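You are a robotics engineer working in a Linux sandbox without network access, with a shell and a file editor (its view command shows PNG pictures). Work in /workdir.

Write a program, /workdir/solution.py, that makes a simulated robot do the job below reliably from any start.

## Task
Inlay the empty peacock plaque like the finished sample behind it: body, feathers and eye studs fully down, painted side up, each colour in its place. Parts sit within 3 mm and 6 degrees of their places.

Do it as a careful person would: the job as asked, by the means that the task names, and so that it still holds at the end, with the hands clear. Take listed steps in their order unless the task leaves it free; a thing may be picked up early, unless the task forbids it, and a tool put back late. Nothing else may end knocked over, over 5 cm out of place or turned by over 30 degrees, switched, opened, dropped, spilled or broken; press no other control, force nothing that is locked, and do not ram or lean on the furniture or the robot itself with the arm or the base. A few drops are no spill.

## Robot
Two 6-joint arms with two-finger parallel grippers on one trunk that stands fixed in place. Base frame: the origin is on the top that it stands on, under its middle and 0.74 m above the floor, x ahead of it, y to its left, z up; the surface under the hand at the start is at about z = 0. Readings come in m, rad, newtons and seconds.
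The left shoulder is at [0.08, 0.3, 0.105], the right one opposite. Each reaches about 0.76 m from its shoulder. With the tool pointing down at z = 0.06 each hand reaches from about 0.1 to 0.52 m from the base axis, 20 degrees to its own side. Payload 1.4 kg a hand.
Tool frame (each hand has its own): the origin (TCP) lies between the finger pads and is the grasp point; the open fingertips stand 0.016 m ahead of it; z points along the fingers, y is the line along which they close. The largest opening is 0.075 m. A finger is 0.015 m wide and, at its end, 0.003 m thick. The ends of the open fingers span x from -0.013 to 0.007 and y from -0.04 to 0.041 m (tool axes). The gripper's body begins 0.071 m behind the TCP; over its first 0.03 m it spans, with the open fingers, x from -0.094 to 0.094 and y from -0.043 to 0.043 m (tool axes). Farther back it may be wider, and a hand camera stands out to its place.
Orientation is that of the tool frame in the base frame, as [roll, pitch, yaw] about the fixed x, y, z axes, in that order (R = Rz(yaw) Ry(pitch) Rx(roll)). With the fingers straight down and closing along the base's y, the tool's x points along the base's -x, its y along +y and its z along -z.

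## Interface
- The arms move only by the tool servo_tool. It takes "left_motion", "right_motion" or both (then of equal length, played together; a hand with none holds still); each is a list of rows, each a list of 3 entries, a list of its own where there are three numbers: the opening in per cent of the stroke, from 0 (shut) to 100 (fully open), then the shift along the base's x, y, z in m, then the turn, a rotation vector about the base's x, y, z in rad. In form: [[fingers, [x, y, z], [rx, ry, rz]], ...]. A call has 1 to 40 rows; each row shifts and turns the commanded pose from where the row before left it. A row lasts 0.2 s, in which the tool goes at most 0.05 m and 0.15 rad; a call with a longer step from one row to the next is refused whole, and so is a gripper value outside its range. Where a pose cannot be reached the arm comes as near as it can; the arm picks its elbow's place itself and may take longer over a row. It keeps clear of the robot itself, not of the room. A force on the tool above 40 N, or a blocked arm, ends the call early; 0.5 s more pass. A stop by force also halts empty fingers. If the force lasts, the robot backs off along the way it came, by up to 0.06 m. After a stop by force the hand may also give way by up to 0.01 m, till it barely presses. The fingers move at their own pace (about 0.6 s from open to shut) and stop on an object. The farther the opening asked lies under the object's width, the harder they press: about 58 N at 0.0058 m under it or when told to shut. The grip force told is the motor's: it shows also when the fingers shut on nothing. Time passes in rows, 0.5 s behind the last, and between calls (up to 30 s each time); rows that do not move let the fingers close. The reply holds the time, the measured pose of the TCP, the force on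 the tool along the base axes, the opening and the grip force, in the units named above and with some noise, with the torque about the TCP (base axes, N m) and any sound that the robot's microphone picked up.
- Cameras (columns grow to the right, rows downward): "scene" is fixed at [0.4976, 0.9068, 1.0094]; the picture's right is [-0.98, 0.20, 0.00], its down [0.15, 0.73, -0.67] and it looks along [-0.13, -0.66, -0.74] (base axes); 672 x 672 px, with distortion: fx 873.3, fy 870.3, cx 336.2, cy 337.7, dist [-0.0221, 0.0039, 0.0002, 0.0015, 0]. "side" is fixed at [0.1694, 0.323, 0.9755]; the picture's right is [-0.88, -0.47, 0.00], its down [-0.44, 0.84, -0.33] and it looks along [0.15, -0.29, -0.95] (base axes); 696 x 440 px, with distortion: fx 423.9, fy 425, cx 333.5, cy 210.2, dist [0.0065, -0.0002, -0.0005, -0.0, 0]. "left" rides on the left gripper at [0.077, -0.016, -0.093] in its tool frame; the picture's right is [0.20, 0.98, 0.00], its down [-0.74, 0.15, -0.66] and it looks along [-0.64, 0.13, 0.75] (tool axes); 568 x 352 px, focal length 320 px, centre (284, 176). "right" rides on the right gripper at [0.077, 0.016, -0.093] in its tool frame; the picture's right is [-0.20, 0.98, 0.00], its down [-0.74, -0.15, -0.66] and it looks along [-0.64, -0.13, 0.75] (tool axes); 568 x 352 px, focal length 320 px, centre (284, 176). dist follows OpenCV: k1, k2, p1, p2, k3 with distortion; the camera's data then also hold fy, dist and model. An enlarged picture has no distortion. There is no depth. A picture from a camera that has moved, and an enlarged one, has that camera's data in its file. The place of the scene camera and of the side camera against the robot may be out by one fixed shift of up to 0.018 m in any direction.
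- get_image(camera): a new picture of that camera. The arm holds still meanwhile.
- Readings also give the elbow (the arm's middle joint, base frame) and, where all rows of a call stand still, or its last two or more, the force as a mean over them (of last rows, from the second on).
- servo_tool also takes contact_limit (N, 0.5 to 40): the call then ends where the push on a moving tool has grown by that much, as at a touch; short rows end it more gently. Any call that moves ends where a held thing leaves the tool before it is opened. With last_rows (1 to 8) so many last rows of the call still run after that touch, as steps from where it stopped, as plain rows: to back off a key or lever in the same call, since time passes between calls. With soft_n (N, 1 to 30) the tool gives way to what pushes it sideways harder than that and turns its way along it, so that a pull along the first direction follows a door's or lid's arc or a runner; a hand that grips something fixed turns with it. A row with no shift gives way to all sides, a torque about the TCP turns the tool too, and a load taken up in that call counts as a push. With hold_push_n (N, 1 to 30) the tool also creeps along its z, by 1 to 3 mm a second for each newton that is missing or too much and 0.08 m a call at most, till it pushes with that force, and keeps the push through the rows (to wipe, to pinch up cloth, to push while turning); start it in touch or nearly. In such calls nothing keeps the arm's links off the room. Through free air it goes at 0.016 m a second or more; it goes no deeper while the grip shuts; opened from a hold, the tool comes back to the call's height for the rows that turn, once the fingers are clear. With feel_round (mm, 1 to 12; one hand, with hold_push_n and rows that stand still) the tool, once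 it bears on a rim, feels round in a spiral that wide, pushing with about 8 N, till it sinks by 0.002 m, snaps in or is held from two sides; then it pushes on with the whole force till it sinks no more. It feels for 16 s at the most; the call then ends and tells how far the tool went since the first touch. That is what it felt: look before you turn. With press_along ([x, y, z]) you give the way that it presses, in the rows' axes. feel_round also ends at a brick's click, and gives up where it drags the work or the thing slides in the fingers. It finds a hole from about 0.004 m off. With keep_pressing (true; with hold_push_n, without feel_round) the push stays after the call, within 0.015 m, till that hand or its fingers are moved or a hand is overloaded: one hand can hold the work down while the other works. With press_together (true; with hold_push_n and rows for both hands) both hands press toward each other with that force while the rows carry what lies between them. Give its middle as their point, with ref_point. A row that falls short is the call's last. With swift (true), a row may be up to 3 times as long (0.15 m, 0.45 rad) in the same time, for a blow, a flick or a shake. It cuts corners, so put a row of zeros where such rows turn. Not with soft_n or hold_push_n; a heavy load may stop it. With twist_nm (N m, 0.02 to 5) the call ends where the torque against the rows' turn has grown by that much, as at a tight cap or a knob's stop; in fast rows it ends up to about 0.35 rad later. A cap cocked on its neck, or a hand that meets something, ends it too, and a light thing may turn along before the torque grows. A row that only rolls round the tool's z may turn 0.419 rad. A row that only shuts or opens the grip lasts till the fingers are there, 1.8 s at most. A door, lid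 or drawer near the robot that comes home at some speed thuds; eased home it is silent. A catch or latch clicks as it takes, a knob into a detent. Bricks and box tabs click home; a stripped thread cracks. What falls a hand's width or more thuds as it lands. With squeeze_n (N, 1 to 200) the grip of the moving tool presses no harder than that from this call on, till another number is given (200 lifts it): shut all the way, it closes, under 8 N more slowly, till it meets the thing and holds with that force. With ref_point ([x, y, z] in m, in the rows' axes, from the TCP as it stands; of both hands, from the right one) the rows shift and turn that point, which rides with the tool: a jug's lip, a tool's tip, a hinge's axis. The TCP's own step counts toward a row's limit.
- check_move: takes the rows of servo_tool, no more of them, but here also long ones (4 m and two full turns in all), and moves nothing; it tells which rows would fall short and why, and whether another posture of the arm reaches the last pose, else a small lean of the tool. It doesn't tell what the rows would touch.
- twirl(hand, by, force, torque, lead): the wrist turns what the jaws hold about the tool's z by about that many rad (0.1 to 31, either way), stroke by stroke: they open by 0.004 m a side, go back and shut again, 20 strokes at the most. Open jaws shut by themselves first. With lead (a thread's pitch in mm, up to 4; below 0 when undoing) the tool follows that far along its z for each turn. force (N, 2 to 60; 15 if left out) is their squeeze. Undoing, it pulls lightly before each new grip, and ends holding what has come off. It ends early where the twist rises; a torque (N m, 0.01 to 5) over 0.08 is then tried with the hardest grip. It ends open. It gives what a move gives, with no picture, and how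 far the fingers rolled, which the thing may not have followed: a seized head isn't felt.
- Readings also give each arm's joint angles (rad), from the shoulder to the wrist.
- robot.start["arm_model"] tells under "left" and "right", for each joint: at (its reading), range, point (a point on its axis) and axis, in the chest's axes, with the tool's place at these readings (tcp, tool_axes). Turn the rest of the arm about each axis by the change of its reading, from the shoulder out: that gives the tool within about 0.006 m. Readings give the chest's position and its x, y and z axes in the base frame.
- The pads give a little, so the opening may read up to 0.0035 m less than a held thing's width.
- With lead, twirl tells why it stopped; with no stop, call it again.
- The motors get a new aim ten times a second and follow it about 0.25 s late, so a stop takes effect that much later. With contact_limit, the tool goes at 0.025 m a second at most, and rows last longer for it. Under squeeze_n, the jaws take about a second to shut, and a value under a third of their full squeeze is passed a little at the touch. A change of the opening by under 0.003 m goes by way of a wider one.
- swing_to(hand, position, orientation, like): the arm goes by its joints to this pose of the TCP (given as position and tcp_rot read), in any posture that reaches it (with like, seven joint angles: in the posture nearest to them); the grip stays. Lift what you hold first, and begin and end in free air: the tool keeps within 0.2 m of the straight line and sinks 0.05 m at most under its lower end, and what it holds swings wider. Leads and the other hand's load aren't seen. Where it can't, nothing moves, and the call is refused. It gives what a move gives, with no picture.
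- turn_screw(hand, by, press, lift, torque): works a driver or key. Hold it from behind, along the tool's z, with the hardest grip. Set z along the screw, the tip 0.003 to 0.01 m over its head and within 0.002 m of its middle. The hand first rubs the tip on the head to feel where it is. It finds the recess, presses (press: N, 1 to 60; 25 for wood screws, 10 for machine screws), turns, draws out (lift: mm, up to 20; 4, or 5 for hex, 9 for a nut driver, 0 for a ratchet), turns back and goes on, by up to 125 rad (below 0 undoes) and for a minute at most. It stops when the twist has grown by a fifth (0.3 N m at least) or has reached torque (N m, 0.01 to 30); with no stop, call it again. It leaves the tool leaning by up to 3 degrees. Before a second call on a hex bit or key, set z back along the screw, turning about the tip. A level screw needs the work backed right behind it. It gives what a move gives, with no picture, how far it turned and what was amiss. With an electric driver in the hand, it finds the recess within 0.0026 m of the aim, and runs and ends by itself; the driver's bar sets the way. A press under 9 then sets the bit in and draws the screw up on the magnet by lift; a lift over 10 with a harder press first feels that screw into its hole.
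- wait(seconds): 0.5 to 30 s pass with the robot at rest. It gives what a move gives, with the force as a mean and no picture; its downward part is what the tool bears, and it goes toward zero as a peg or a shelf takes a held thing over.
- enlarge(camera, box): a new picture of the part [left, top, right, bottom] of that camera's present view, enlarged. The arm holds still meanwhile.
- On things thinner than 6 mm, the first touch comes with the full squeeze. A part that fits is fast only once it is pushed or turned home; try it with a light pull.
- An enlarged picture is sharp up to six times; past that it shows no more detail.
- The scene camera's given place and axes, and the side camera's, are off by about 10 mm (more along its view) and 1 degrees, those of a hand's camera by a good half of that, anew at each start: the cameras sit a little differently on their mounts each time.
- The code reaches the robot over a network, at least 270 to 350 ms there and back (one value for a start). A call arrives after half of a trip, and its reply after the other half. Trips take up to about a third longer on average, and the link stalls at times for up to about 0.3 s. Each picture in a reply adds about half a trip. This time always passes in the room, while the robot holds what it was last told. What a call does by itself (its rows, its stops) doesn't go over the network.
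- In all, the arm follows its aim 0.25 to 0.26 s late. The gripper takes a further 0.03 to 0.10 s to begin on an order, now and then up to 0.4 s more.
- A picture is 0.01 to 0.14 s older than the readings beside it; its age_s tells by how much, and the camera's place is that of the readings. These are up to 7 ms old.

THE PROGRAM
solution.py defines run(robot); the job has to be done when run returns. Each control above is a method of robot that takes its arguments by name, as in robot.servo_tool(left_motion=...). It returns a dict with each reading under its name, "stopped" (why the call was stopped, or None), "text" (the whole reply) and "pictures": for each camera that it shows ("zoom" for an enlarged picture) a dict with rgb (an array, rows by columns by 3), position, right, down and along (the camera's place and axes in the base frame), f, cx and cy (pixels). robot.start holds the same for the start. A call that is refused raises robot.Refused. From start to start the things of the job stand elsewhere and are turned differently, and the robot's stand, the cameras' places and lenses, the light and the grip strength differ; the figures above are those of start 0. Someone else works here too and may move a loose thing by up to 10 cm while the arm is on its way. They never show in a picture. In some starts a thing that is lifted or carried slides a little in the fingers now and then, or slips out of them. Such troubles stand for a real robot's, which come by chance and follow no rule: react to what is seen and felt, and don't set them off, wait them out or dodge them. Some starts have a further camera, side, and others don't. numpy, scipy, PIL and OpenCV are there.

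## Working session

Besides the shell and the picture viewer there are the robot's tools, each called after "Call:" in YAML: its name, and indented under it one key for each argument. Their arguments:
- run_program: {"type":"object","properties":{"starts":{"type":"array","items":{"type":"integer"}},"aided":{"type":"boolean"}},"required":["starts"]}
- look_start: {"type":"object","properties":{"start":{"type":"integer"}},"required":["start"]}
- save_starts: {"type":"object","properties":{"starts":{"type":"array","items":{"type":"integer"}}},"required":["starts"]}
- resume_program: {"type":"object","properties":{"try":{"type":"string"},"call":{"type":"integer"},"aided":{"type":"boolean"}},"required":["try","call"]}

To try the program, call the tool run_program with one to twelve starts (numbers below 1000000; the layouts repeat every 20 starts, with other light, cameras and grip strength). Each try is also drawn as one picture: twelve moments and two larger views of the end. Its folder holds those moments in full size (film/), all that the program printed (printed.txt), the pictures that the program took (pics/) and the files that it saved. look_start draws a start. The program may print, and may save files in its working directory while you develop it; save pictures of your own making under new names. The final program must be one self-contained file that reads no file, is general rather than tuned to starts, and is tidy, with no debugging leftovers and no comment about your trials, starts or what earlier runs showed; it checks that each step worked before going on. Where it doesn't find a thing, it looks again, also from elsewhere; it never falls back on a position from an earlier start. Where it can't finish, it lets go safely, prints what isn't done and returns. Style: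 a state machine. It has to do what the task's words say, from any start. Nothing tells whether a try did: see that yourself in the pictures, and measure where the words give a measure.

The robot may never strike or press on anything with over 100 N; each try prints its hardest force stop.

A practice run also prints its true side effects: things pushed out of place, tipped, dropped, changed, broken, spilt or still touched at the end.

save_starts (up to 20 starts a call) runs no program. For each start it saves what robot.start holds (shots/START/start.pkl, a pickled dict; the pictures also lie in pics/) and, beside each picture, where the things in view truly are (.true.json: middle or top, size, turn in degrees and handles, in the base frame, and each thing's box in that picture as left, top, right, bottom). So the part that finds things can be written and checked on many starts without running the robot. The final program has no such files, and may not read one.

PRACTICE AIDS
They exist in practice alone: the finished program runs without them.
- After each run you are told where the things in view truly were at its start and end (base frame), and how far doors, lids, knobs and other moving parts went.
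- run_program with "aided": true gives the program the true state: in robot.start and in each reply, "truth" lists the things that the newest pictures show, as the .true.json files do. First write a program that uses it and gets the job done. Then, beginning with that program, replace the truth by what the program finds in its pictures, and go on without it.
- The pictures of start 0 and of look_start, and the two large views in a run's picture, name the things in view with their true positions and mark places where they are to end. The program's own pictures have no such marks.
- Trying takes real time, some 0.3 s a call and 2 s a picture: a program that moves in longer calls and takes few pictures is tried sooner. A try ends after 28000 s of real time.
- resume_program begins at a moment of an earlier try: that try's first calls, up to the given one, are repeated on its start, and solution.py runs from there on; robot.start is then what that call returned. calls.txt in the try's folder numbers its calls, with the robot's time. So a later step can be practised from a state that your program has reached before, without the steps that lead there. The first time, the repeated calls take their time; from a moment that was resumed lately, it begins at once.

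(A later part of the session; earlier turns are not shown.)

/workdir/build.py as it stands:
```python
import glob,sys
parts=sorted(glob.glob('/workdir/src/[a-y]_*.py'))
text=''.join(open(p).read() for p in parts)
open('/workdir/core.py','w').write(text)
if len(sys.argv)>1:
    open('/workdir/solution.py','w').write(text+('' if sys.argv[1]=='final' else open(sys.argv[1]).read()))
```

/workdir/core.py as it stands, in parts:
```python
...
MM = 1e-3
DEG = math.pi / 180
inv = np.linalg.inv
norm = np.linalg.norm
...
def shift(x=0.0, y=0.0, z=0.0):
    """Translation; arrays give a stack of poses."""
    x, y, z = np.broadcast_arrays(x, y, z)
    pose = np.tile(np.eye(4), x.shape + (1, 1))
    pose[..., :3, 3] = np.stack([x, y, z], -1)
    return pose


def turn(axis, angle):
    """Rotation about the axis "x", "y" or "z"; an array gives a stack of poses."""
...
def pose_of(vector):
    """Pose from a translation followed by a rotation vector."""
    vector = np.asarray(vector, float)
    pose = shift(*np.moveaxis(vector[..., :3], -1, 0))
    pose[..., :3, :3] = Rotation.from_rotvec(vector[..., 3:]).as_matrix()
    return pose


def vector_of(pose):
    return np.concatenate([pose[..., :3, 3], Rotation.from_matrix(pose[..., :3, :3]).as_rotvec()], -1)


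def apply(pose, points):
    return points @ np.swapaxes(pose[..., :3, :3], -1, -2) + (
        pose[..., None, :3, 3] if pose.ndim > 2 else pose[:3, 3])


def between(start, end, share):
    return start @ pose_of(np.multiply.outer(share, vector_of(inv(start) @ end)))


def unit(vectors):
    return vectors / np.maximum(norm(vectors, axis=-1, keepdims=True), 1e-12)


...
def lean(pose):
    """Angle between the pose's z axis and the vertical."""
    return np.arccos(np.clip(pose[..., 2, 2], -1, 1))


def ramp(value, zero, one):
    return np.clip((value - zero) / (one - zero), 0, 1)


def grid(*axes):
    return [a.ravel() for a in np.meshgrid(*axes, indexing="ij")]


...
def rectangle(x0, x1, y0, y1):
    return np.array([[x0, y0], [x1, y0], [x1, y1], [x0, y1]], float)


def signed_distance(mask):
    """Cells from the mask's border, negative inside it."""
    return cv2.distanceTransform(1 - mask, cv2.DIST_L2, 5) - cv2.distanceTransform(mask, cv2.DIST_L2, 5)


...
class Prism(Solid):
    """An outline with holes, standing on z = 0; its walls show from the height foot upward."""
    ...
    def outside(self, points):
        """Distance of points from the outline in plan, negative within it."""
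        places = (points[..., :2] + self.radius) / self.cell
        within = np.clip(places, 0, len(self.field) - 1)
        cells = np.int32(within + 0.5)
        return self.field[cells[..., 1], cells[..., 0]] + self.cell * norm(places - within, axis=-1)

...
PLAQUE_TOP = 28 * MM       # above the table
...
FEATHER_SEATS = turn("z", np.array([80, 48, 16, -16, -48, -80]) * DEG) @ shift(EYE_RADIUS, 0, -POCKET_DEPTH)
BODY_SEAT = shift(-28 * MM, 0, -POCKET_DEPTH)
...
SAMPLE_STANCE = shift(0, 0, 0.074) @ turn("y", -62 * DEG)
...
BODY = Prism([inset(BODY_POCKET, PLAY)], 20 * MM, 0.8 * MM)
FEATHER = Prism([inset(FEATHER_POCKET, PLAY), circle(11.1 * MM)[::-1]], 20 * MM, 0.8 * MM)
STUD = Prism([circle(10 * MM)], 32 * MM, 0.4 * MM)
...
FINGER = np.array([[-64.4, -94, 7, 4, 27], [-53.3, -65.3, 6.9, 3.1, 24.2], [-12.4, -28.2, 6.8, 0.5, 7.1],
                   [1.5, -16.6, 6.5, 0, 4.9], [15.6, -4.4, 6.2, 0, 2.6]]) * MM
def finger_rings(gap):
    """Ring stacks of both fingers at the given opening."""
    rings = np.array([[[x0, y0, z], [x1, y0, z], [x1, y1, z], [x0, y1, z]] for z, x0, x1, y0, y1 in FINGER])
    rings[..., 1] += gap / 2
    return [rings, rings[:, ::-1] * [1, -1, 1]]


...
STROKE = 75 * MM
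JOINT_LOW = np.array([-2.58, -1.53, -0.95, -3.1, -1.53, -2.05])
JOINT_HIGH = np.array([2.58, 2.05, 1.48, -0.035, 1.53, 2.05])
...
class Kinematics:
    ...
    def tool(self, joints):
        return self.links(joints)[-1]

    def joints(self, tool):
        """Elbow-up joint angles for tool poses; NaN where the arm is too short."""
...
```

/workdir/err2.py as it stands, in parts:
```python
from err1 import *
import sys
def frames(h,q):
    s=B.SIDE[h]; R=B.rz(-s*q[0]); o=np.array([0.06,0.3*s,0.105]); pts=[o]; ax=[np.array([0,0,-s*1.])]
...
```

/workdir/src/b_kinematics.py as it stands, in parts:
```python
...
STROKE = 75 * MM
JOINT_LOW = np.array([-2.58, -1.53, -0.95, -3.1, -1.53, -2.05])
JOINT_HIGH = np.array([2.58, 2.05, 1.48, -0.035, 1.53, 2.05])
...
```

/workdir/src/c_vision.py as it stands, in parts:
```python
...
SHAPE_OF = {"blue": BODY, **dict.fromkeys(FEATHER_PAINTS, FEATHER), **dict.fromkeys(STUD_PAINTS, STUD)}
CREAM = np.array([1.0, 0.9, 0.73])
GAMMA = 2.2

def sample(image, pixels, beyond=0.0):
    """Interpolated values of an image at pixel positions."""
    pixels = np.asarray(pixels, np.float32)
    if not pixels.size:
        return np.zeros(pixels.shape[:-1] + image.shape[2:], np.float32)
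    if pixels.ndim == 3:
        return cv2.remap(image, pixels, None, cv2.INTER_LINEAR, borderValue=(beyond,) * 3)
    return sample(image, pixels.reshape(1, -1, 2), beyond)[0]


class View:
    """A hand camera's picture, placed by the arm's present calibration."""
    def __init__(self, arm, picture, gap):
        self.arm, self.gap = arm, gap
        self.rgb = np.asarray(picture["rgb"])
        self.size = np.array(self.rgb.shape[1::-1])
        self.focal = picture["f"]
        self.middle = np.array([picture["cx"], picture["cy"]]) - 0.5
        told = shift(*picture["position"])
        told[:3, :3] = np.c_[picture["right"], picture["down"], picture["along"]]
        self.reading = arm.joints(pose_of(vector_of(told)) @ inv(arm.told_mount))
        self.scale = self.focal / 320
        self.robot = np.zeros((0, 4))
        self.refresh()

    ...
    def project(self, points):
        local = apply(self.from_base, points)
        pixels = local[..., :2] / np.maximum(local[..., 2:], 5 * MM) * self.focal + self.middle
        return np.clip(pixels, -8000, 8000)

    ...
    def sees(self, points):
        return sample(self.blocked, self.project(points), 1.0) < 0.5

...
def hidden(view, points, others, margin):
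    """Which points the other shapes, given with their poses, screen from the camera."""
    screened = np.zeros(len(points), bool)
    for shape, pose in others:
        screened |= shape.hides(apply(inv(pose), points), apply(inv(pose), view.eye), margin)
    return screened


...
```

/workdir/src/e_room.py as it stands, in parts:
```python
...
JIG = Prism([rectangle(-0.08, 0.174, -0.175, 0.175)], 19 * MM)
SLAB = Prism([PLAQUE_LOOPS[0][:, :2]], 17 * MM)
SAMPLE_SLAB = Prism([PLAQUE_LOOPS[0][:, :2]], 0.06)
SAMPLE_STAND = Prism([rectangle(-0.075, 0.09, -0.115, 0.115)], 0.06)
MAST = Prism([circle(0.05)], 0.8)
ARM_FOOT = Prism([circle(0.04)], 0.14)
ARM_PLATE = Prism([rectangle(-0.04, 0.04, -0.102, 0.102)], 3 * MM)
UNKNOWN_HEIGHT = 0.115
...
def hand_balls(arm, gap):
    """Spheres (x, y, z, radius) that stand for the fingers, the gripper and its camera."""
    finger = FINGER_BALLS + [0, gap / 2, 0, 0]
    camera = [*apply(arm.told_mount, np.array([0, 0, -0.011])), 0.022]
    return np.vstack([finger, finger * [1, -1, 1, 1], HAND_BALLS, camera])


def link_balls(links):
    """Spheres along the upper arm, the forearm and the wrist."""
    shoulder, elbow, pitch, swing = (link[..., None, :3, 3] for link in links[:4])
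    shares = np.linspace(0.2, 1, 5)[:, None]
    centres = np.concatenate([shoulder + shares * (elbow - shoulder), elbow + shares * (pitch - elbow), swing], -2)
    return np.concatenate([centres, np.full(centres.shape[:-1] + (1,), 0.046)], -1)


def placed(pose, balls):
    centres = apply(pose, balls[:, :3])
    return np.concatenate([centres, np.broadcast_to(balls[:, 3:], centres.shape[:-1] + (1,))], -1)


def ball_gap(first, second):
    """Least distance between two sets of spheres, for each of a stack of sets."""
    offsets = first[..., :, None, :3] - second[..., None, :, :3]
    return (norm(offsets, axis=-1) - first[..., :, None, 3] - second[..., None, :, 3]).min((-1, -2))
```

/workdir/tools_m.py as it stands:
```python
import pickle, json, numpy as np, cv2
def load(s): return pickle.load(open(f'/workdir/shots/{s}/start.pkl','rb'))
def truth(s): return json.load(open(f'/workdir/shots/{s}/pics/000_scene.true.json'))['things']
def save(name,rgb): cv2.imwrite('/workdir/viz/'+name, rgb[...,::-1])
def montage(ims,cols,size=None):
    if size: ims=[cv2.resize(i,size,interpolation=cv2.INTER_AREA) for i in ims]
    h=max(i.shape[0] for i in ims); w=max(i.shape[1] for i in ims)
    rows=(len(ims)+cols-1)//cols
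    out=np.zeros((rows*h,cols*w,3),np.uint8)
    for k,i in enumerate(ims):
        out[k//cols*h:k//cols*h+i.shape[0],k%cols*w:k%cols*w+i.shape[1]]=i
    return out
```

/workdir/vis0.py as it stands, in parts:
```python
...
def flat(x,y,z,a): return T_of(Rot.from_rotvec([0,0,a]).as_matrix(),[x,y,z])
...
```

```bash
cd /workdir && cat >> src/e_room.py <<'EOF'


def self_gap(arm, links, hand):
    """How far the hand stays from where the robot would refuse to bring it nearer its own arm."""
    shoulder, elbow = (link[..., None, :3, 3] for link in links[:2])
    column = np.broadcast_to(arm.foot * np.c_[np.ones((3, 2)), [0.25, 0.6, 1]], shoulder.shape[:-2] + (3, 3))
    centres = np.concatenate([column, shoulder + np.linspace(0, 0.8, 7)[:, None] * (elbow - shoulder)], -2)
    pillar = np.concatenate([centres, np.full(centres.shape[:-1] + (1,), 0.047)], -1)
    return np.minimum(ball_gap(hand[..., ::3, :], pillar), ball_gap(hand[..., -15:-4, :], pillar) - 0.02)


@dataclass(eq=False)
class Part:
    """A body, feather or stud: where it was last seen, and the seat that it fills, if any."""

    paint: str
    pose: np.ndarray
    quality: int = 0
    seat: object = None
    setbacks: int = 0

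    @property
    def shape(self):
        return SHAPE_OF[self.paint]

    @property
    def middle(self):
        return apply(self.pose, self.shape.centre)


class Clutter:
    """Map of the table. Whatever is neither bare nor a known thing counts as a tall heap."""

    CELL = 5 * MM
    CORNER = np.array([-0.25, -0.8])

    def __init__(self):
        x, y = np.meshgrid(np.arange(220), np.arange(320))
        self.points = np.stack([x, y, 0 * x], -1) * self.CELL + [*self.CORNER, 0]
        self.known = np.zeros(x.shape, bool)

    def add(self, cells):
        self.known |= cells
        self.__dict__.pop("field", None)

    def explain(self, shape, pose, margin):
        self.add(shape.outside(apply(inv(pose), self.points)) < margin)

    def take(self, view, things):
        """Enter the bare table in a view, and the strips of it that the known things hide."""
        near = norm(self.points - view.eye, axis=-1) < min(0.6, view.eye[2] / 0.3)
        points = self.points[near]
        bare = sample(view.paint("table"), view.project(points)) > 0.5
        near[near] = view.sees(points) & (bare | hidden(view, points, things, 4 * MM))
        self.add(near)

    @cached_property
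    def field(self):
        heaps = cv2.morphologyEx(np.uint8(~self.known), cv2.MORPH_OPEN, np.ones((5, 5)))
        return self.CELL * np.clip(signed_distance(heaps), -100, 100)

    def distance(self, points):
        beside = sample(self.field, (points[..., :2] - self.CORNER) / self.CELL, -1.0)
        flank = (points[..., 2] - 0.03 + 2 * beside) / math.sqrt(5)
        return np.maximum.reduce([beside, flank, points[..., 2] - UNKNOWN_HEIGHT])


class Room:
    """Everything that the arms must keep clear of."""

    FAR = 0.04     # clearances are not told apart beyond this

    def __init__(self, arms):
        self.arms = arms
        self.parts = []
        self.clutter = Clutter()
        self.robot = [(MAST, shift(0.01))] + [(shape, shift(*arm.foot[:2])) for arm in arms
                                              for shape in (ARM_FOOT, ARM_PLATE)]
        self.jig = []
        self.sample = [(Prism([rectangle(0.49, 0.8, -0.2, 0.45)], 0.26), shift())]
        for shape, pose in self.robot:
            self.clutter.explain(shape, pose, 0.02)

    def set_plaque(self, plaque):
        self.jig = [(JIG, plaque @ shift(0, 0, -PLAQUE_TOP)), (SLAB, plaque @ shift(0, 0, -SLAB.height))]
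        self.clutter.explain(*self.jig[0], 0.015)

    def set_sample(self, pose):
        footing = shift(*pose[:2, 3]) @ turn("z", math.atan2(-pose[0, 1], pose[1, 1]))
        self.sample = [(SAMPLE_SLAB, pose @ shift(0, 0, -0.03)), (SAMPLE_STAND, footing)]
        self.clutter.add((np.abs(apply(inv(footing), self.clutter.points)[..., :2]) < [0.09, 0.17]).all(-1))

    def things(self, but=()):
        """Shapes and poses of the parts."""
        return [(part.shape, part.pose) for part in self.parts if part not in but]

    def gap(self, balls, but=()):
        """Distance of each sphere from the nearest thing on the table."""
        points, radii = balls[..., :3].reshape(-1, 3), balls[..., 3].ravel()
        gaps = np.minimum(self.clutter.distance(points), 0.71 - points[:, 0]) - radii
        for shape, pose in self.jig + self.sample + self.robot + self.things(but):
            top = apply(pose, shape.corners)[:, 2].max()
            near = np.flatnonzero(points[:, 2] - radii < top + self.FAR)
            local = apply(inv(pose), points[near])
            close = np.abs(local[:, :2]).max(1) - radii[near] < shape.radius + self.FAR
            near = near[close]
            gaps[near] = np.minimum(gaps[near], shape.distance(local[close]) - radii[near])
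        return np.minimum(gaps, self.FAR).reshape(balls.shape[:-1])

    def clearance(self, arm, joints, gap, but=(), load=None, with_partner=True):
        """Least distance of the arm, and of the points of its load, from anything, for each posture."""
        links = arm.links(joints)
        hand = placed(links[-1], hand_balls(arm, gap))
        balls = [hand, link_balls(links)[..., 4:, :]]
        if load is not None:
            balls.append(placed(links[-1], np.c_[load, np.zeros(len(load))]))
        balls = np.concatenate(balls, -2)
        least = np.minimum(self.gap(balls, but), balls[..., 2] - balls[..., 3]).min(-1)
        own = self_gap(arm, links, hand)
        least = np.minimum(least, np.where(own > 0, self.FAR, own))
        if with_partner:
            partner = next(other for other in self.arms if other is not arm)
            least = np.minimum(least, ball_gap(balls[..., ::2, :], partner.balls()) - 0.03)
        return least
EOF
python3 - <<'EOF'
p='/workdir/src/c_vision.py'; s=open(p).read()
s=s.replace('''    if not pixels.size:
        return np.zeros(pixels.shape[:-1] + image.shape[2:], np.float32)
    if pixels.ndim == 3:
        return cv2.remap(image, pixels, None, cv2.INTER_LINEAR, borderValue=(beyond,) * 3)
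    return sample(image, pixels.reshape(1, -1, 2), beyond)[0]
''','''    count = pixels.size // 2
    table = np.zeros((count // 256 + 1, 256, 2), np.float32)
    table.reshape(-1, 2)[:count] = pixels.reshape(-1, 2)
    values = cv2.remap(image, table, None, cv2.INTER_LINEAR, borderValue=(beyond,) * 3)
    return values.reshape((-1,) + image.shape[2:])[:count].reshape(pixels.shape[:-1] + image.shape[2:])
''').replace("    pixels = np.asarray(pixels, np.float32)\n","")
open(p,'w').write(s)
EOF
cat > src/f_arm.py <<'EOF'


# --------------------------------------------------------------------------------- motion

SQUEEZE = 30.0     # newtons
PARKED = np.array([0.6, -0.45, -0.05, -0.25, 0.0, 0.0])


class Setback(Exception):
    """A step did not work out."""


class Arm(Kinematics):
    """One arm with its gripper and camera. Every move starts from the latest readings."""

    def __init__(self, robot, name, side):
        super().__init__(side)
        self.robot, self.name = robot, name
        self.white, self.calibrated = np.ones(3), False
        self.parked = PARKED * [side, 1, 1, 1, 1, 1]
        self.opening = STROKE
        self.refused = []
        self.partner = None
        self.note(robot.start)

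    def note(self, reply):
        self.told = shift(*reply[f"{self.name}_position"])
        self.told[:3, :3] = Rotation.from_euler("xyz", reply[f"{self.name}_tcp_rot"]).as_matrix()
        self.gap = reply[f"{self.name}_finger_gap"]

    @property
    def posture(self):
        return self.joints(self.told) + self.offsets

    @property
    def pose(self):
        return self.tool(self.posture)

    def balls(self):
        links = self.links(self.posture)
        return np.vstack([link_balls(links), placed(links[-1], hand_balls(self, self.gap))[::2]])

    def rows(self, path, reach, twist):
        """Rows that lead from the present pose along a path of postures, no longer than given."""
        poses = np.concatenate([self.told[None], self.tool(path - self.offsets)])
        steps = vector_of(inv(poses[:-1]) @ poses[1:])
        lengths = np.maximum(norm(steps[:, :3], axis=1) / reach, norm(steps[:, 3:], axis=1) / twist)
        marks = np.concatenate([[0], np.cumsum(lengths + 1e-9)])
        stops = np.interp(np.linspace(0, marks[-1], math.ceil(marks[-1]) + 1), marks, np.arange(len(marks)))
        index = np.minimum(np.int32(stops), len(steps) - 1)
        stops = poses[index] @ pose_of(steps[index] * (stops - index)[:, None])
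        turns = Rotation.from_matrix(stops[1:, :3, :3] @ np.swapaxes(stops[:-1, :3, :3], 1, 2)).as_rotvec()
        return [[100 * self.opening / STROKE, move.tolist(), spin.tolist()]
                for move, spin in zip(np.diff(stops[:, :3, 3], axis=0), turns)]

    def still(self, count):
        return [[100 * self.opening / STROKE, [0, 0, 0], [0, 0, 0]]] * count

    def servo(self, rows, **options):
        """Play rows; returns why they ended early, or None."""
        for first in range(0, len(rows), 40):
            reply = self.robot.servo_tool(**{f"{self.name}_motion": rows[first:first + 40]}, **options)
            self.note(reply)
            reason = reply["stopped"] or next((key for key in reply if "out of reach" in key), None)
            if reason:
                return reason
        return None

    def follow(self, path, pace=0.04, **options):
        """Follow a path of postures at the given length of row; returns why it ended early, or None."""
        if not np.isfinite(path).all():
            raise Setback("a pose is out of reach")
        return self.servo(self.rows(path, pace, min(0.135, 4 * pace)) + self.still(1), **options)

    def line_to(self, pose):
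        return self.joints(between(self.pose, pose, np.linspace(0, 1, 9)[1:]))

    def move_to(self, pose, tolerance=2 * MM, pace=0.02, tries=3):
        """Go straight to a pose through free air, and make up for what the soft joints fall short."""
        for _ in range(tries):
            reason = self.follow(self.line_to(pose), pace)
            if reason:
                raise Setback(f"the {self.name} arm was stopped: {reason}")
            error = vector_of(inv(pose) @ self.pose)
            if norm(error[:3]) + 0.04 * norm(error[3:]) < tolerance:
                break

    def can_follow(self, path):
        """Ask the robot whether the path keeps clear of its own body."""
        for reach in (0.08, 0.2, 0.5):
            rows = self.rows(path, reach, 3 * reach)
            if len(rows) <= 40:
                break
        return "fall short" not in self.robot.check_move(**{f"{self.name}_motion": rows})["text"]

    def set_opening(self, opening):
        self.opening = min(opening, STROKE)
        self.servo(self.still(3), squeeze_n=SQUEEZE)

    def look(self, points=None):
        """Take a picture; given points, enlarge the part of it around them."""
        if points is None:
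            picture = self.robot.get_image(camera=self.name)["pictures"][self.name]
        else:
            local = apply(inv(self.pose @ self.mount), points)
            pixels = local[:, :2] / np.maximum(local[:, 2:], 0.02) * FOCAL + PICTURE / 2
            half = PICTURE / 2 * np.clip((np.ptp(pixels, axis=0) / PICTURE).max(), 0.25, 0.95)
            middle = np.clip((pixels.min(0) + pixels.max(0)) / 2, half, PICTURE - half)
            box = [round(value) for value in (*(middle - half), *(middle + half))]
            picture = self.robot.enlarge(camera=self.name, box=box)["pictures"]["zoom"]
        view = View(self, picture, self.gap)
        view.robot = np.vstack([self.partner.balls(), link_balls(self.links(self.posture))[:6]])
        return view
EOF
sed -i 's/self.scale = self.focal \/ 320/self.scale = self.focal \/ FOCAL/; s/^GAMMA = 2.2/GAMMA = 2.2\nPICTURE, FOCAL = np.array([568, 352]), 320.0     # of a hand camera, in pixels/' src/c_vision.py
cat > src/g_planning.py <<'EOF'


# ------------------------------------------------------------------------------- planning

TRAVEL_MARGIN = 14 * MM
LOOK_HEIGHT = 0.055        # of the hand over its grip, when it looks at a part
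GRIP_WIDTH = {BODY: 44 * MM, FEATHER: 41 * MM, STUD: 20 * MM}
TIP_HEIGHT = {BODY: 10 * MM, FEATHER: 10 * MM, STUD: 21.5 * MM}     # of the fingertips over a part's base
TILTS = np.arange(-50, 26, 5) * DEG
SPINS = turn("z", np.arange(0, 360, 15) * DEG)


def joint_path(*postures):
    """Postures at short, even steps along straight lines in joint space."""
    legs = [np.linspace(a, b, 2 + int(np.abs(b - a).max() / 0.04))[1:] for a, b in zip(postures, postures[1:])]
    return np.concatenate([postures[:1]] + legs)


def is_clear(room, arm, path, margin, **options):
    """Whether a path keeps the margin; near its ends it need only be as clear as they are."""
    if (arm.slack(path) < min(0.01, arm.slack(path[0]))).any():
        return False
    gaps = room.clearance(arm, path, max(arm.gap, arm.opening), **options)
    tcp = arm.tool(path)[:, :3, 3]
    needed = [gaps[end] - 2 * MM + 0.25 * norm(tcp - tcp[end], axis=1) for end in (0, -1)]
    return bool((gaps >= np.minimum(margin, np.minimum(*needed))).all())


def route(room, arm, start, goal, **options):
    """A clear path between two postures, by way of raised ones if need be."""
    margin = TRAVEL_MARGIN if arm.calibrated else 2 * TRAVEL_MARGIN
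    random = np.random.default_rng(0)
    paths = [joint_path(start, goal)]
    for lift in np.arange(1, 60) * 0.012:
        raised = np.array([0, -0.6, -0.6, 0, 0, 0]) * lift
        stray = random.normal(0, 0.4 * lift, (2, 6))
        vias = np.array([start, goal]) + raised + stray, (start + goal)[None] / 2 + raised + stray[:1]
        paths += [joint_path(start, *np.clip(via, JOINT_LOW + 0.12, JOINT_HIGH - 0.12), goal) for via in vias]
    for path in paths:
        if is_clear(room, arm, path, margin, **options):
            return path
    raise Setback(f"the {arm.name} arm finds no clear way")


def carry_route(room, arm, part, in_hand, goal):
    """Legs of a clear path that takes a held part to the pose, as low and level as can be."""
    options = dict(but=[part], load=apply(in_hand, part.shape.corners[::2]))
    start = arm.pose @ in_hand
    for height in (0.046, 0.054, 0.066, 0.08, 0.1, 0.12):
        ends = [shift(0, 0, max(0, height - pose[2, 3])) @ pose @ inv(in_hand) for pose in (start, goal)]
        postures = arm.joints(np.array(ends))
        if (arm.slack(postures) < 0.01).any():
            continue
        free = joint_path(*postures)
        level = arm.tool(free) @ in_hand
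        level = upright(level, np.linspace(level[0], level[-1], len(level))[:, 2, :3]) @ level
        level[:, :2, 3] = (arm.tool(free) @ in_hand)[:, :2, 3]
        level[:, 2, 3] = np.linspace(*(end @ in_hand for end in ends), len(level))[:, 2, 3]
        for path in (arm.joints(level @ inv(in_hand)), free):
            if (arm.slack(path) > 0.01).all() and room.clearance(arm, path, arm.gap, **options).min() > 11 * MM:
                return path
    if (arm.slack(postures) < 0.01).any():
        postures = arm.joints(shift(0, 0, 0.03) @ np.array([start, goal]) @ inv(in_hand))
    return route(room, arm, *postures, **options)


def upright(pose, up=(0.0, 0.0, 1.0)):
    """The least rotation after which the pose's own direction `up` points upward."""
    now = unit((pose[..., :3, :3] @ np.asarray(up)[..., None])[..., 0])
    axis = np.cross(now, [0, 0, 1.0])
    vector = unit(axis) * np.arctan2(norm(axis, axis=-1), now[..., 2])[..., None]
    return pose_of(np.concatenate([0 * vector, vector], -1))


class Viewpoints:
    """A stock of postures from which an arm's camera can look at the table."""

    def __init__(self, arm):
        low, high = [-1.5, -0.9, -0.85, -1.3, -0.8, -1.9], [1.5, 0.9, 0.7, -0.15, 0.8, 1.9]
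        postures = np.random.default_rng(1).uniform(low, high, (25000, 6))
        tools = arm.tool(postures)
        keep = (np.abs(tools[:, 2, 3] - 0.22) < 0.13) & (tools[:, 2, 2] < -0.45) & (tools[:, 0, 3] > 0.08)
        self.arm, self.postures = arm, postures[keep]
        self.cameras = tools[keep] @ arm.told_mount
        self.free = np.zeros(PICTURE[::-1], np.float32)
        self.free[14:-14, 14:-14] = 1
        for rings in finger_rings(STROKE):
            local = apply(inv(arm.told_mount), rings[1:].reshape(-1, 3))
            hull = cv2.convexHull(np.int32(local[:, :2] / local[:, 2:] * FOCAL + PICTURE / 2))
            cv2.fillConvexPoly(self.free, hull, 0)
            cv2.polylines(self.free, [hull], True, 0, 30)

    def coverage(self, points, farthest=0.45, normal=(0, 0, 1.0)):
        """For each posture, which of the points it shows from near enough and not too flat."""
        local = apply(inv(self.cameras), points)
        pixels = local[..., :2] / np.maximum(local[..., 2:], 0.01) * FOCAL + PICTURE / 2
        distance = norm(local, axis=-1)
        height = (self.cameras[:, :3, 3] @ normal)[:, None] - points @ normal
        return (sample(self.free, pixels) > 0.5) & (distance < farthest) & (height > 0.55 * distance)

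    def visit(self, room, merits, tried):
        """Go to the best clear posture unlike those tried; returns whether there was one."""
        arm = self.arm
        merits = merits / max(merits.max(), 1e-9) * (1 - 0.04 * np.abs(self.postures - arm.posture).max(1))
        for posture in tried:
            merits = merits * ramp(np.abs(self.postures - posture).max(1), 0.15, 0.5)
        best = np.argsort(-merits)[:400]
        best = best[merits[best] > 0.01]
        margin = 1.4 * TRAVEL_MARGIN if arm.calibrated else 2.2 * TRAVEL_MARGIN
        clear = best[room.clearance(arm, self.postures[best], STROKE) > margin] if len(best) else best
        for posture in self.postures[clear[:6]]:
            tried.append(posture)
            try:
                travel(room, arm, posture)
                return True
            except Setback:
                continue
        return False


def travel(room, arm, goal):
    """Move an empty hand to a posture."""
    path = route(room, arm, arm.posture, goal)
    if tight(arm, path) and not arm.can_follow(path):
        raise Setback(f"the {arm.name} arm would meet itself")
    reason = arm.follow(path[1:], 0.045)
    if reason:
        raise Setback(f"the {arm.name} arm was stopped: {reason}")


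def tight(arm, path):
    """Whether the hand comes so near its own arm that the robot should be asked first."""
    links = arm.links(path)
    return bool(((self_gap(arm, links, placed(links[-1], hand_balls(arm, arm.opening))) < 0.025)
                 | (path[:, 2] > 0.62)).any())


def grips(shape):
    """Tool poses in a part's frame, and their tilts about the line along which the fingers close."""
    flips, tilts = grid([0.0] if shape is STUD else [0.0, math.pi], TILTS)
    hands = turn("z", flips) @ turn("y", math.pi + tilts)
    edges = np.array([[x, 0, z] for z, x0, x1, _, _ in FINGER[-2:] for x in (x0, x1)])
    lowest = apply(hands, edges)[..., 2].min(1)
    middle = apply(hands, np.array([[0, 0, 10 * MM]]))[:, 0]
    return shift(-middle[:, 0], 0, TIP_HEIGHT[shape] - lowest) @ hands, tilts


def grip_costs(room, arm, shape, poses, spare, but):
    """Cost of each grip on a part at each of the poses; infinite where it cannot be taken.

    spare is the room between each finger and the part. For a stud, which may be gripped from
    any side, the best way round counts. Also returns the part's poses so turned.
    """
    turned = poses[:, None] @ (SPINS if shape is STUD else SPINS[:1])
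    tools = turned[:, :, None] @ grips(shape)[0]
    postures = arm.joints(shift(0, 0, 4 * MM) @ tools)
    slack = np.minimum(arm.slack(postures), arm.slack(arm.joints(shift(0, 0, LOOK_HEIGHT) @ tools)))
    usable = slack > 0.06
    for refused in arm.refused:
        usable &= np.abs(np.nan_to_num(postures) - refused).max(-1) > 0.12
    costs = np.full(usable.shape, np.inf)
    if usable.any():
        postures = postures[usable]
        gaps = room.clearance(arm, postures, GRIP_WIDTH[shape] + 2 * spare, but, with_partner=False)
        camera_gaps = room.gap(placed(arm.tool(postures), hand_balls(arm, 0)[-15:]), but).min(-1)
        costs[usable] = np.where(gaps > 3.5 * MM, 0, np.inf) + (
            2 * ramp(gaps, 6 * MM, 3.5 * MM) + 2 * ramp(camera_gaps, 18 * MM, 4 * MM)
            + ramp(slack[usable], 0.2, 0.06) + ramp(postures[:, 2], 0.55, 0.9) + ramp(postures[:, 2], -0.55, -0.9)
            + 0.05 * np.abs(postures[:, 5]))
    return costs.min(1), np.take_along_axis(turned, costs.argmin(1)[..., None, None], 1)


def staging_poses(room, part):
    """Free places on the table where a part can be put down to be gripped anew."""
    x, y = grid(np.arange(0.12, 0.5, 0.015), np.arange(-0.4, 0.41, 0.015))
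    spots = np.c_[x, y, np.full(len(x), 5 * MM), np.full(len(x), part.shape.radius - 0.015)]
    roomy = room.gap(spots, [part])
    feet = np.array([norm(spots[:, :2] - arm.foot[:2], axis=1) for arm in room.arms])
    rank = np.abs(feet.min(0) - 0.32) + 0.5 * feet.max(0) - 3 * roomy
    chosen = []
    for index in np.argsort(rank):
        if roomy[index] > 0.02 and len(chosen) < 12 and all(norm(spots[index, :2] - c) > 0.055 for c in chosen):
            chosen.append(spots[index, :2])
    headings = SPINS[:1] if part.shape is STUD else SPINS[::2]
    poses = [shift(*spot) @ spin @ shift(*-part.shape.centre[:2]) for spot in chosen for spin in headings]
    return np.array(poses).reshape(-1, 4, 4)


@dataclass
class Transfer:
    """One carry: the arm, its grip in the part's frame, and the part's poses before and after."""

    arm: Arm
    grip: np.ndarray
    start: np.ndarray
    goal: np.ndarray
    final: bool
    cost: float


def plan_transfer(room, part, seat):
    """The first carry of the cheapest way to bring a part to the seat's pose, or None."""
    shape = part.shape
    hands, tilts = grips(shape)
    leaning = (tilts / (30 * DEG)) ** 2
    picks, places = [], []
    for arm in room.arms:
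        picks.append(grip_costs(room, arm, shape, part.pose[None], 7 * MM, [part]))
        places.append(grip_costs(room, arm, shape, seat[None], 3 * MM, [part]))
    pick = np.array([costs[0] for costs, _ in picks]) + leaning
    place = np.array([costs[0] for costs, _ in places]) + 3 * leaning + 50 * ramp(-tilts, 26 * DEG, 60 * DEG)
    onward, stop = place, np.full(place.shape, -1)
    stages = staging_poses(room, part) if (pick + place).min() > 4 else []
    if len(stages):
        stops = [grip_costs(room, arm, shape, stages, 7 * MM, [part]) for arm in room.arms]
        there = np.array([costs for costs, _ in stops])
        for _ in range(2):
            remaining = (there + leaning + onward[:, None]).min((0, 2))
            through = there + 3 + remaining[:, None]
            onward, stop = np.minimum(place, through.min(1)), np.where(place <= through.min(1), -1, through.argmin(1))
    total = pick + onward
    side, grip = np.unravel_index(total.argmin(), total.shape)
    if not np.isfinite(total[side, grip]):
        return None
    final = stop[side, grip] < 0
    goal = places[side][1][0, grip] if final else stops[side][1][stop[side, grip], grip]
    return Transfer(room.arms[side], hands[grip], picks[side][1][0, grip], goal, final, total[side, grip])
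EOF
python3 build.py && cat > t12.py <<'EOF'
from off import *
import json,glob
class R: pass
PF=['green','purple','teal','green','teal','purple']; PS=['orange','yellow','pink','yellow','orange','pink']
def world(s):
    r=R(); r.start=load(s); arms=[Arm(r,'left',1),Arm(r,'right',-1)]; room=Room(arms)
    T=truth(s)[:13]; allt={t['name']:t for f in glob.glob(f'shots/{s}/pics/*.true.json') for t in json.load(open(f))['things']}
    return arms,room,T,allt
if __name__=='__main__':
  for s in range(20):
    arms,room,T,allt=world(s)
    p=allt.get('empty peacock plaque') or allt.get('plaque jig'); c=p['centre'] if p else [0.364,allt['lotus petal']['centre'][1]-0.419 if 'lotus petal' in allt else .08]
    pl=shift(c[0]-.047,c[1],PLAQUE_TOP); room.set_plaque(pl); room.set_sample(pl@shift(.284,.03)@SAMPLE_STANCE)
    room.clutter.add(room.clutter.points[...,1]<c[1]+.355)
    nf=ns=0
    for t in T:
        if 'body' in t['name']: paint='blue'
        elif 'feather' in t['name']: paint=PF[nf]; nf+=1
        elif 'stud' in t['name']: paint=PS[ns]; ns+=1
        else: continue
        room.parts.append(Part(paint,shift(*t['centre'][:2])@turn('z',(t['yaw']+90)*DEG)@shift(*-SHAPE_OF[paint].centre[:2])))
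    seats=[('blue',pl@BODY_SEAT)]+[(a,pl@b) for P in (PF,PS) for a,b in zip(P,FEATHER_SEATS)]; txt=''; t0=time.time()
    for paint,seat in seats:
        c=[(plan_transfer(room,p,seat),p) for p in room.parts if p.paint==paint and p.seat is None]
        if not c: txt+=' none'; continue
        g=[x for x in c if x[0]]
        if not g: txt+=f' FAIL{paint}{c[0][1].middle[:2]}'; c[0][1].seat=1; c[0][1].pose=seat; continue
        tr,p=min(g,key=lambda x:x[0].cost); txt+=' '
        for k in range(4):
            txt+=f"{tr.arm.name[0]}{round((180-lean(tr.grip)/DEG))}"; p.pose=tr.goal
            if tr.final: break
            tr=plan_transfer(room,p,seat)
        p.seat=1
    print(s,round(pl[1,3],2),txt,round(time.time()-t0),flush=True)
EOF
timeout 550 python3 t12.py
```

```text
0 0.08  r10 l10 l15 l5 r15 l20l10 r0r5 r10l0 r0l0 l25 r25 r35l10 r5 12
1 0.18  l30l0 l0 l10 l5 l10l5 l5 r15 l10 l10 l5 r30l5 r25 r15 8
2 0.06  r15 l10 l0 l10 l15l10 FAILteal[0.14 0.28] r0 r5l0 r5l0 r0l10 r15 r10 r0 12
3 0.08  r35r10 l0 l20 l10 l20 l10 r5 r5l0 r5l0 r0l5 r15 r10 r15 9
4 0.18  r5l0 l5 l0 l5 l25 l5 r15 l10 r0l0 r5l0 r0l5 r35l5 r15 10
5 0.13  r25 l0 l0 l5 FAILgreen[0.56 0.4 ] l10 r10 r0l0 r0l0 r5l0 r30l10 r20 r10 10
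6 0.06  r50l0 l0 l0 l10 r15 l15 r0 r10l0 r0l0 r0l10 r15 r10 r0 12
7 0.06  r40r10 l5 l10 l10 l10 l15 r0 r5l0 r0l0 r0l10 r15 r15 r10 10
8 0.08  r10 r5l0 l0 l5 FAILgreen[0.57 0.34] l25 r5 l15 r5l0 r0l5 r15 r15 r0 12
9 0.13  r25 l5 l10 l10 l15 l15l10 r10 l10 l10 r0l0 r10l10 r20 r5 10
10 -0.02  FAILblue[ 0.57 -0.25] l20 l0 r15 r10r10 l0r0 r0 r10 r10 r10 r10 r15 r0 6
11 0.08  r10 l20 l0 l10 FAILgreen[0.53 0.28] l10 r5 r0l0 r0l0 r0l5 r15 r5 r0 12
12 0.08  r10 l15 l10 l10 r15 l5l10 r5 r5l0 r0l0 r0l5 r15 r35l10 r5 14
13 0.13  r45r10 l5 l10 l5 FAILgreen[0.56 0.41] l10 r10 l15 r0l0 r0l0 r10l10 r25 r5 12
14 -0.02  r0 r0l0 l0 l15 FAILgreen[0.57 0.15] l10r0 r0 r10 r10 r10 r10 r5 r5 6
15 -0.02  r0 l15 l0 l25 r10r10 r10 r5 r10 r10 r10 r10 r5 r0 3
16 0.06  FAILblue[ 0.6  -0.14] l5 l0 l10 l15 l10 r0 r0l0 r0l0 r5l10 r15 r10 r10 11
17 0.08  r10 l5 l0 l15 FAILgreen[0.59 0.3 ] l20l10 r5 r0l0 r10l0 r0l5 r15 r10 r0 14
18 -0.02  r10 l0 l10 r20 r10 l25 r0 r10 r10 r10 r10 r15 r0 1
19 0.18  r40l0 l0 l20 l5 FAILgreen[0.57 0.48] l15 l20 l10 l5 l15 r0l5 r35l5 r15 8
```

```bash
cd /workdir && python3 - <<'EOF'
p='/workdir/src/g_planning.py'; s=open(p).read()
a=s.index('def grips(shape)'); b=s.index('def staging_poses')
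s=s[:a]+'''def grips(shape):
    """Tool poses in a part's frame, their tilts about the closing line, and their slants in plan."""
    slants, flips, tilts = grid(SLANTS[shape], [0.0] if shape is STUD else [0.0, math.pi], TILTS)
    hands = turn("z", slants + flips) @ turn("y", math.pi + tilts)
    edges = np.array([[x, 0, z] for z, x0, x1, _, _ in FINGER[-2:] for x in (x0, x1)])
    lowest = apply(hands, edges)[..., 2].min(1)
    middle = apply(hands, np.array([[0, 0, 10 * MM]]))[:, 0]
    along = -2 * MM * (shape is FEATHER)
    return shift(along - middle[:, 0], -middle[:, 1], TIP_HEIGHT[shape] - lowest) @ hands, tilts, slants


def within_reach(arm, pose):
    """The pose, moved toward or away from the arm's foot as far as it takes to be reached."""
    outward = unit(pose[:2, 3] - arm.foot[:2])
    moves = np.array(sorted(np.arange(-0.1, 0.1, 0.005), key=abs))
    poses = shift(*np.outer(outward, moves)) @ pose
    return poses[(arm.slack(arm.joints(poses)) > 0.05).argmax()]


def grip_costs(room, arm, shape, poses, spare, but):
    """Cost of each grip on a part at each of the poses; infinite where it cannot be taken.

    spare is the room between each finger and the part.
    """
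    tools = poses[..., None, :, :] @ grips(shape)[0]
    postures = arm.joints(shift(0, 0, 4 * MM) @ tools)
    slack = np.minimum(arm.slack(postures), arm.slack(arm.joints(shift(0, 0, CLEAR_HEIGHT) @ tools)))
    usable = slack > 0.05
    for refused in arm.refused:
        usable &= np.abs(np.nan_to_num(postures) - refused).max(-1) > 0.12
    costs = np.full(usable.shape, np.inf)
    if usable.any():
        postures = postures[usable]
        gaps = room.clearance(arm, postures, GRIP_WIDTH[shape] + 2 * spare, but, with_partner=False)
        body_gaps = room.gap(placed(arm.tool(postures), hand_balls(arm, 0)[-15:]), but).min(-1)
        costs[usable] = np.where(gaps > 3.5 * MM, 0, np.inf) + (
            2 * ramp(gaps, 6 * MM, 3.5 * MM) + 2 * ramp(body_gaps, 18 * MM, 4 * MM)
            + ramp(slack[usable], 0.2, 0.05) + ramp(postures[:, 2], 0.55, 0.9) + ramp(postures[:, 2], -0.55, -0.95)
            + 0.05 * np.abs(postures[:, 5]))
    return costs


def stances(arm, shape, pose, leaning):
    """Ways to come at a part, as changes of its own frame, and what each costs.

    A stud can be gripped from any side. At the edge of its reach the hand may lean a little
    across another part, as if that part were tipped.
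    """
    if shape is STUD:
        return SPINS, np.zeros(len(SPINS))
    angles = np.array([0, 5, -5, 10, -10] if leaning else [0]) * DEG
    outward = unit(apply(inv(pose), arm.foot)[:2])
    tips = pose_of(np.outer(angles, [0, 0, 0, -outward[1], outward[0], 0]))
    return shift(0, 0, TIP_HEIGHT[shape]) @ tips @ shift(0, 0, -TIP_HEIGHT[shape]), 0.7 * np.abs(angles) / DEG


def best_stances(room, arm, part, poses, spare, leaning=False):
    """For each pose and grip, the least cost and the stance that has it."""
    changes, extra = stances(arm, part.shape, poses[0], leaning)
    costs = grip_costs(room, arm, part.shape, poses[:, None] @ changes, spare, [part]) + extra[:, None]
    return costs.min(1), changes[costs.argmin(1)]


'''+s[b:]
a=s.index('@dataclass\nclass Transfer')
s=s[:a]+'''@dataclass
class Transfer:
    """One carry: the arm, its grip in the part's frame, and the pose in which it leaves the part."""

    arm: Arm
    grip: np.ndarray
    goal: np.ndarray
    final: bool
    cost: float


def plan_transfer(room, part, seat):
    """The first carry of the cheapest way to bring a part to the seat's pose, or None."""
    hands, tilts, slants = grips(part.shape)
    awkward = (tilts / (30 * DEG)) ** 2 + 1.0 * (slants != 0)
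    picks = [best_stances(room, arm, part, part.pose[None], 7 * MM, True) for arm in room.arms]
    places = [best_stances(room, arm, part, seat[None], 3 * MM) for arm in room.arms]
    pick = np.array([costs[0] for costs, _ in picks]) + awkward
    place = np.array([costs[0] for costs, _ in places]) + 3 * awkward + 50 * ramp(-tilts, 26 * DEG, 60 * DEG)
    onward, stop = place, np.full(place.shape, -1)
    stages = staging_poses(room, part) if (pick + place).min() > 4 else []
    if len(stages):
        stops = [best_stances(room, arm, part, stages, 7 * MM) for arm in room.arms]
        there = np.array([costs for costs, _ in stops])
        for _ in range(2):
            through = there + 3 + (there + awkward + onward[:, None]).min((0, 2))[:, None]
            onward, stop = np.minimum(place, through.min(1)), np.where(place <= through.min(1), -1, through.argmin(1))
    total = pick + onward
    side, grip = np.unravel_index(total.argmin(), total.shape)
    if not np.isfinite(total[side, grip]):
        return None
    index = stop[side, grip]
    stance = picks[side][1][0, grip]
    goal = seat @ places[side][1][0, grip] if index < 0 else stages[index] @ stops[side][1][index, grip]
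    if part.shape is STUD:
        goal = goal @ inv(stance)
    return Transfer(room.arms[side], stance @ hands[grip], goal, index < 0, total[side, grip])
'''
s=s.replace('''GRIP_WIDTH = {BODY: 44 * MM, FEATHER: 41 * MM,''','''CLEAR_HEIGHT = 0.02        # of the hand over its grip, at which the fingertips clear the part
SLANTS = {BODY: np.array([0, 35, -35]) * DEG, FEATHER: np.array([0, 17, -17]) * DEG, STUD: [0.0]}
GRIP_WIDTH = {BODY: 46 * MM, FEATHER: 42 * MM,''')
open(p,'w').write(s)
p='/workdir/src/b_kinematics.py'; s=open(p).read()
s=s.replace("[-2.58, -1.53, -0.95,","[-2.58, -1.53, -1.08,")
open(p,'w').write(s)
p='/workdir/t12.py'; s=open(p).read()
s=s.replace('''{round((180-lean(tr.grip)/DEG))}"''','''{round((180-lean(tr.grip)/DEG))}"+('/' if abs(tr.grip[0,1])>.1 and p.shape is not STUD else '')+('^' if abs(tr.grip[2,1])>.02 else '')''').replace("for s in range(20):","import sys\n  for s in map(int,sys.argv[1:]):")
open(p,'w').write(s)
EOF
python3 build.py; (python3 t12.py 2 5 8 10 11 6 & python3 t12.py 13 14 16 17 19 0; wait)
```

```text
13 0.13  r35/r5 l0 l10 l5 l25/l5 l10 r5 l5 r0l0 r5l0 r25 r15 r0 52
2 0.06  r10 l15 l0 l0 l15l10 FAILteal[0.14 0.28] r0 r0l0 r0l0 r15 r10 r5 r0 59
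14 -0.02  r0 r0l0 l0 l10 FAILgreen[0.57 0.15] l10r0 r0 r5 r10 r5 r5 r0 r0 42
5 0.13  r15 l0 l0 l5 l20/l5 l5 r5 r0l0 r0l0 r0l0 r25 r5 r0 37
16 0.06  r25/r5 l5 l0 l0 l10 l10 r0 r0l0 r0l0 r15 r10 r0 r0 32
8 0.08  r5 l25 l0 l0 l22/^l5 l25 r0 l10 r0l0 r0l0 r10 r10 r0 51
10 -0.02  r20l5 l20 l0 r10 r5 l0r0 r0 r5 r5 r5 r0 r15 r0 27
17 0.08  r5 l0 l0 l10 FAILgreen[0.59 0.3 ] l15r0 r0 r0l0 r10l0 r0l0 r10 r0 r0 64
11 0.08  r5 l10 l0 l10 r10 l10 r0 r0l0 r0l0 r0l0 r10 r5 r0 33
19 0.18  r30/l10 l0 l15 l5 l25/l0 l10 l20 l0 l0 l10 r0l0 r35l0 r5 48
6 0.06  r50l0 l0 l0 l0 r10 l10 r0 r0l0 r0l0 r15 r10 r5 r0 38
0 0.08  r5 l10 l15 l5 r10 l20r0 r10 r10l0 r0l0 l15 r15 r35r0 r0 27
```

```bash
cd /workdir && python3 - <<'EOF'
p='/workdir/src/g_planning.py'; s=open(p).read()
a=s.index('def grips(shape)'); b=s.index('def within_reach')
s=s[:a]+'''def fingertips_at(hands, x, height):
    """Hand orientations made into poses with the fingers' lowest few millimetres over x, at that height."""
    zs = np.linspace(FINGER[-1, 0], FINGER[-2, 0], 12)
    edges = np.array([[np.interp(z, FINGER[:, 0], FINGER[:, side]), 0, z] for z in zs for side in (1, 2)])
    heights = apply(hands, edges)[..., 2]
    low = heights < heights.min(1, keepdims=True) + 7 * MM
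    middles = apply(hands, ((edges * low[..., None]).sum(1) / low.sum(1)[:, None])[:, None])[:, 0]
    return shift(x - middles[:, 0], -middles[:, 1], height - heights.min(1)) @ hands


def grips(shape):
    """Tool poses in a part's frame, their tilts about the closing line, and their slants in plan."""
    slants, flips, tilts = grid(SLANTS[shape], [0.0] if shape is STUD else [0.0, math.pi], TILTS)
    hands = turn("z", slants + flips) @ turn("y", math.pi + tilts)
    return fingertips_at(hands, -2 * MM * (shape is FEATHER), TIP_HEIGHT[shape]), tilts, slants


'''+s[b:]
a=s.index('def grip_costs'); b=s.index('def staging_poses')
s=s[:a]+'''def tool_costs(room, arm, tools, opening, but):
    """What it costs to bring the hand down to each of the poses; infinite where it cannot be done."""
    postures = arm.joints(shift(0, 0, 4 * MM) @ tools)
    slack = np.minimum(arm.slack(postures), arm.slack(arm.joints(shift(0, 0, CLEAR_HEIGHT) @ tools)))
    usable = slack > 0.05
    for refused in arm.refused:
        usable &= np.abs(np.nan_to_num(postures) - refused).max(-1) > 0.12
    costs = np.full(usable.shape, np.inf)
    if usable.any():
        postures = postures[usable]
        gaps = room.clearance(arm, postures, opening, but, with_partner=False)
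        body_gaps = room.gap(placed(arm.tool(postures), hand_balls(arm, 0)[-15:]), but).min(-1)
        costs[usable] = np.where(gaps > 3.5 * MM, 0, np.inf) + (
            2 * ramp(gaps, 6 * MM, 3.5 * MM) + 2 * ramp(body_gaps, 18 * MM, 4 * MM)
            + ramp(slack[usable], 0.2, 0.05) + ramp(postures[:, 2], 0.55, 0.9) + 2 * ramp(postures[:, 2], -0.6, -1.05)
            + 0.05 * np.abs(postures[:, 5]))
    return costs


def grip_costs(room, arm, part, poses, spare):
    """The cost of each grip on a part at each of the poses, with so much room beside each finger.

    A stud can be gripped from any side: the best side counts, and is returned too.
    """
    sides = SPINS if part.shape is STUD else SPINS[:1]
    tools = (poses[:, None] @ sides)[:, :, None] @ grips(part.shape)[0]
    costs = tool_costs(room, arm, tools, GRIP_WIDTH[part.shape] + 2 * spare, [part])
    return costs.min(1), sides[costs.argmin(1)]


'''+s[b:]
s=s.replace("best_stances(room, arm, part, part.pose[None], 7 * MM, True)","grip_costs(room, arm, part, part.pose[None], PICK_SPARE)")
s=s.replace("best_stances(room, arm, part, seat[None], 3 * MM)","grip_costs(room, arm, part, seat[None], RELEASE_SPARE)")
s=s.replace("best_stances(room, arm, part, stages, 7 * MM)","grip_costs(room, arm, part, stages, PICK_SPARE)")
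s=s.replace('''    if part.shape is STUD:
        goal = goal @ inv(stance)
    return Transfer(room.arms[side], stance @ hands[grip], goal, index < 0, total[side, grip])
''','''    return Transfer(room.arms[side], stance @ hands[grip], goal @ inv(stance), "seat" if index < 0 else "stage",
                    total[side, grip])


def plan_drag(room, part):
    """A way to pull a feather that cannot be gripped to a better place by its hole, or None."""
    spins, tilts = grid(np.arange(0, 360, 15) * DEG, np.array([-35, -25, -15, -5, 5]) * DEG)
    hooks = fingertips_at(turn("z", spins) @ turn("y", math.pi + tilts), 0, FEATHER.height - 7 * MM)
    options = []
    for pull in 0.06 * SPINS[:, :3, 0]:
        sweep = shift(*np.outer(pull, [0.5, 1])) @ part.pose
        corners = placed(sweep, np.c_[FEATHER.corners, np.zeros(len(FEATHER.corners))])
        roomy = room.gap(corners + [0, 0, 4 * MM, 0], [part]).min()
        away = [norm(sweep[-1, :2, 3] - arm.foot[:2]) for arm in room.arms]
        for arm in room.arms if roomy > 0 else []:
            costs = tool_costs(room, arm, np.array([part.pose, *sweep])[:, None] @ hooks, 0, [part]).max(0)
            costs += (tilts / (30 * DEG)) ** 2 + 100 * abs(min(away) - 0.3) + 4 * ramp(roomy, 0.02, 0)
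            options.append(Transfer(arm, hooks[costs.argmin()], sweep[-1], "drag", costs.min()))
    return min((option for option in options if np.isfinite(option.cost)), key=lambda o: o.cost, default=None)
''').replace('''    final: bool
''','''    kind: str      # "seat", "stage" or "drag"
''').replace("TILTS = np.arange(-50, 26, 5) * DEG","PICK_SPARE, RELEASE_SPARE = 7 * MM, 3 * MM                          # between an open finger and the part\nTILTS = np.array([-50, -42, -35, -28, -22, -16, -8, 0, 10, 20]) * DEG")
open(p,'w').write(s)
p='/workdir/t12.py'; s=open(p).read()
s=s.replace("(plan_transfer(room,p,seat),p)","(plan_transfer(room,p,seat) or plan_drag(room,p),p)").replace("if tr.final: break","if tr.kind=='seat': break\n            if tr.kind=='drag': txt+=f'DRAG{(tr.goal[:2,3]*1e3).round()}'").replace("            tr=plan_transfer(room,p,seat)","            tr=plan_transfer(room,p,seat) or plan_drag(room,p)")
open(p,'w').write(s)
EOF
python3 build.py; (python3 t12.py 2 8 10 7 3 & python3 t12.py 14 16 17 19 ; wait)
```

```text
14 -0.02  r0 r0l0 l0 l8 FAILgreen[0.57 0.15] l10r0 r0 r10 r10 r10 r0 r0 r0 27
2 0.06  r8 l16 l0 l0 l16l8 FAILteal[0.14 0.28] r0 r0l0 r0l0 r20 r10 r0 r0 42
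16 0.06  r28/r0 l0 l0 l0 l8 l8 r0 r0l0 r0l0 r20 r10 r0 r0 17
17 0.08  r8 l0 l0 l16 FAILgreen[0.59 0.3 ] l20r0 r0 r0l0 r10l0 r0l0 r10 r0 r0 46
8 0.08  r8 r10l0 l0 l0 l25/DRAG[506. 356.]l8/ l10r0 r0 l10 r0l0 r0l0 r10 r10 r0 55
10 -0.02  r20r0 l22 l0 r16 r0 l0r0 r0 r10 r10 r10 r0 r20 r0 19
19 0.18  r35l0 l0 l16 l8 l25/DRAG[520. 442.]l16l0 l16 l22 l0 l0 l10 r0l0 r35l0 r0 33
7 0.06  r22 l0 l10 l0 l8 l8 r0 r0l0 r0l0 r20 r10 r20 r10 12
3 0.08  r28r8 l0 l22 l0 l16 l16 r0 r0l0 r0l0 r0l0 r10 r0 r0 11
```

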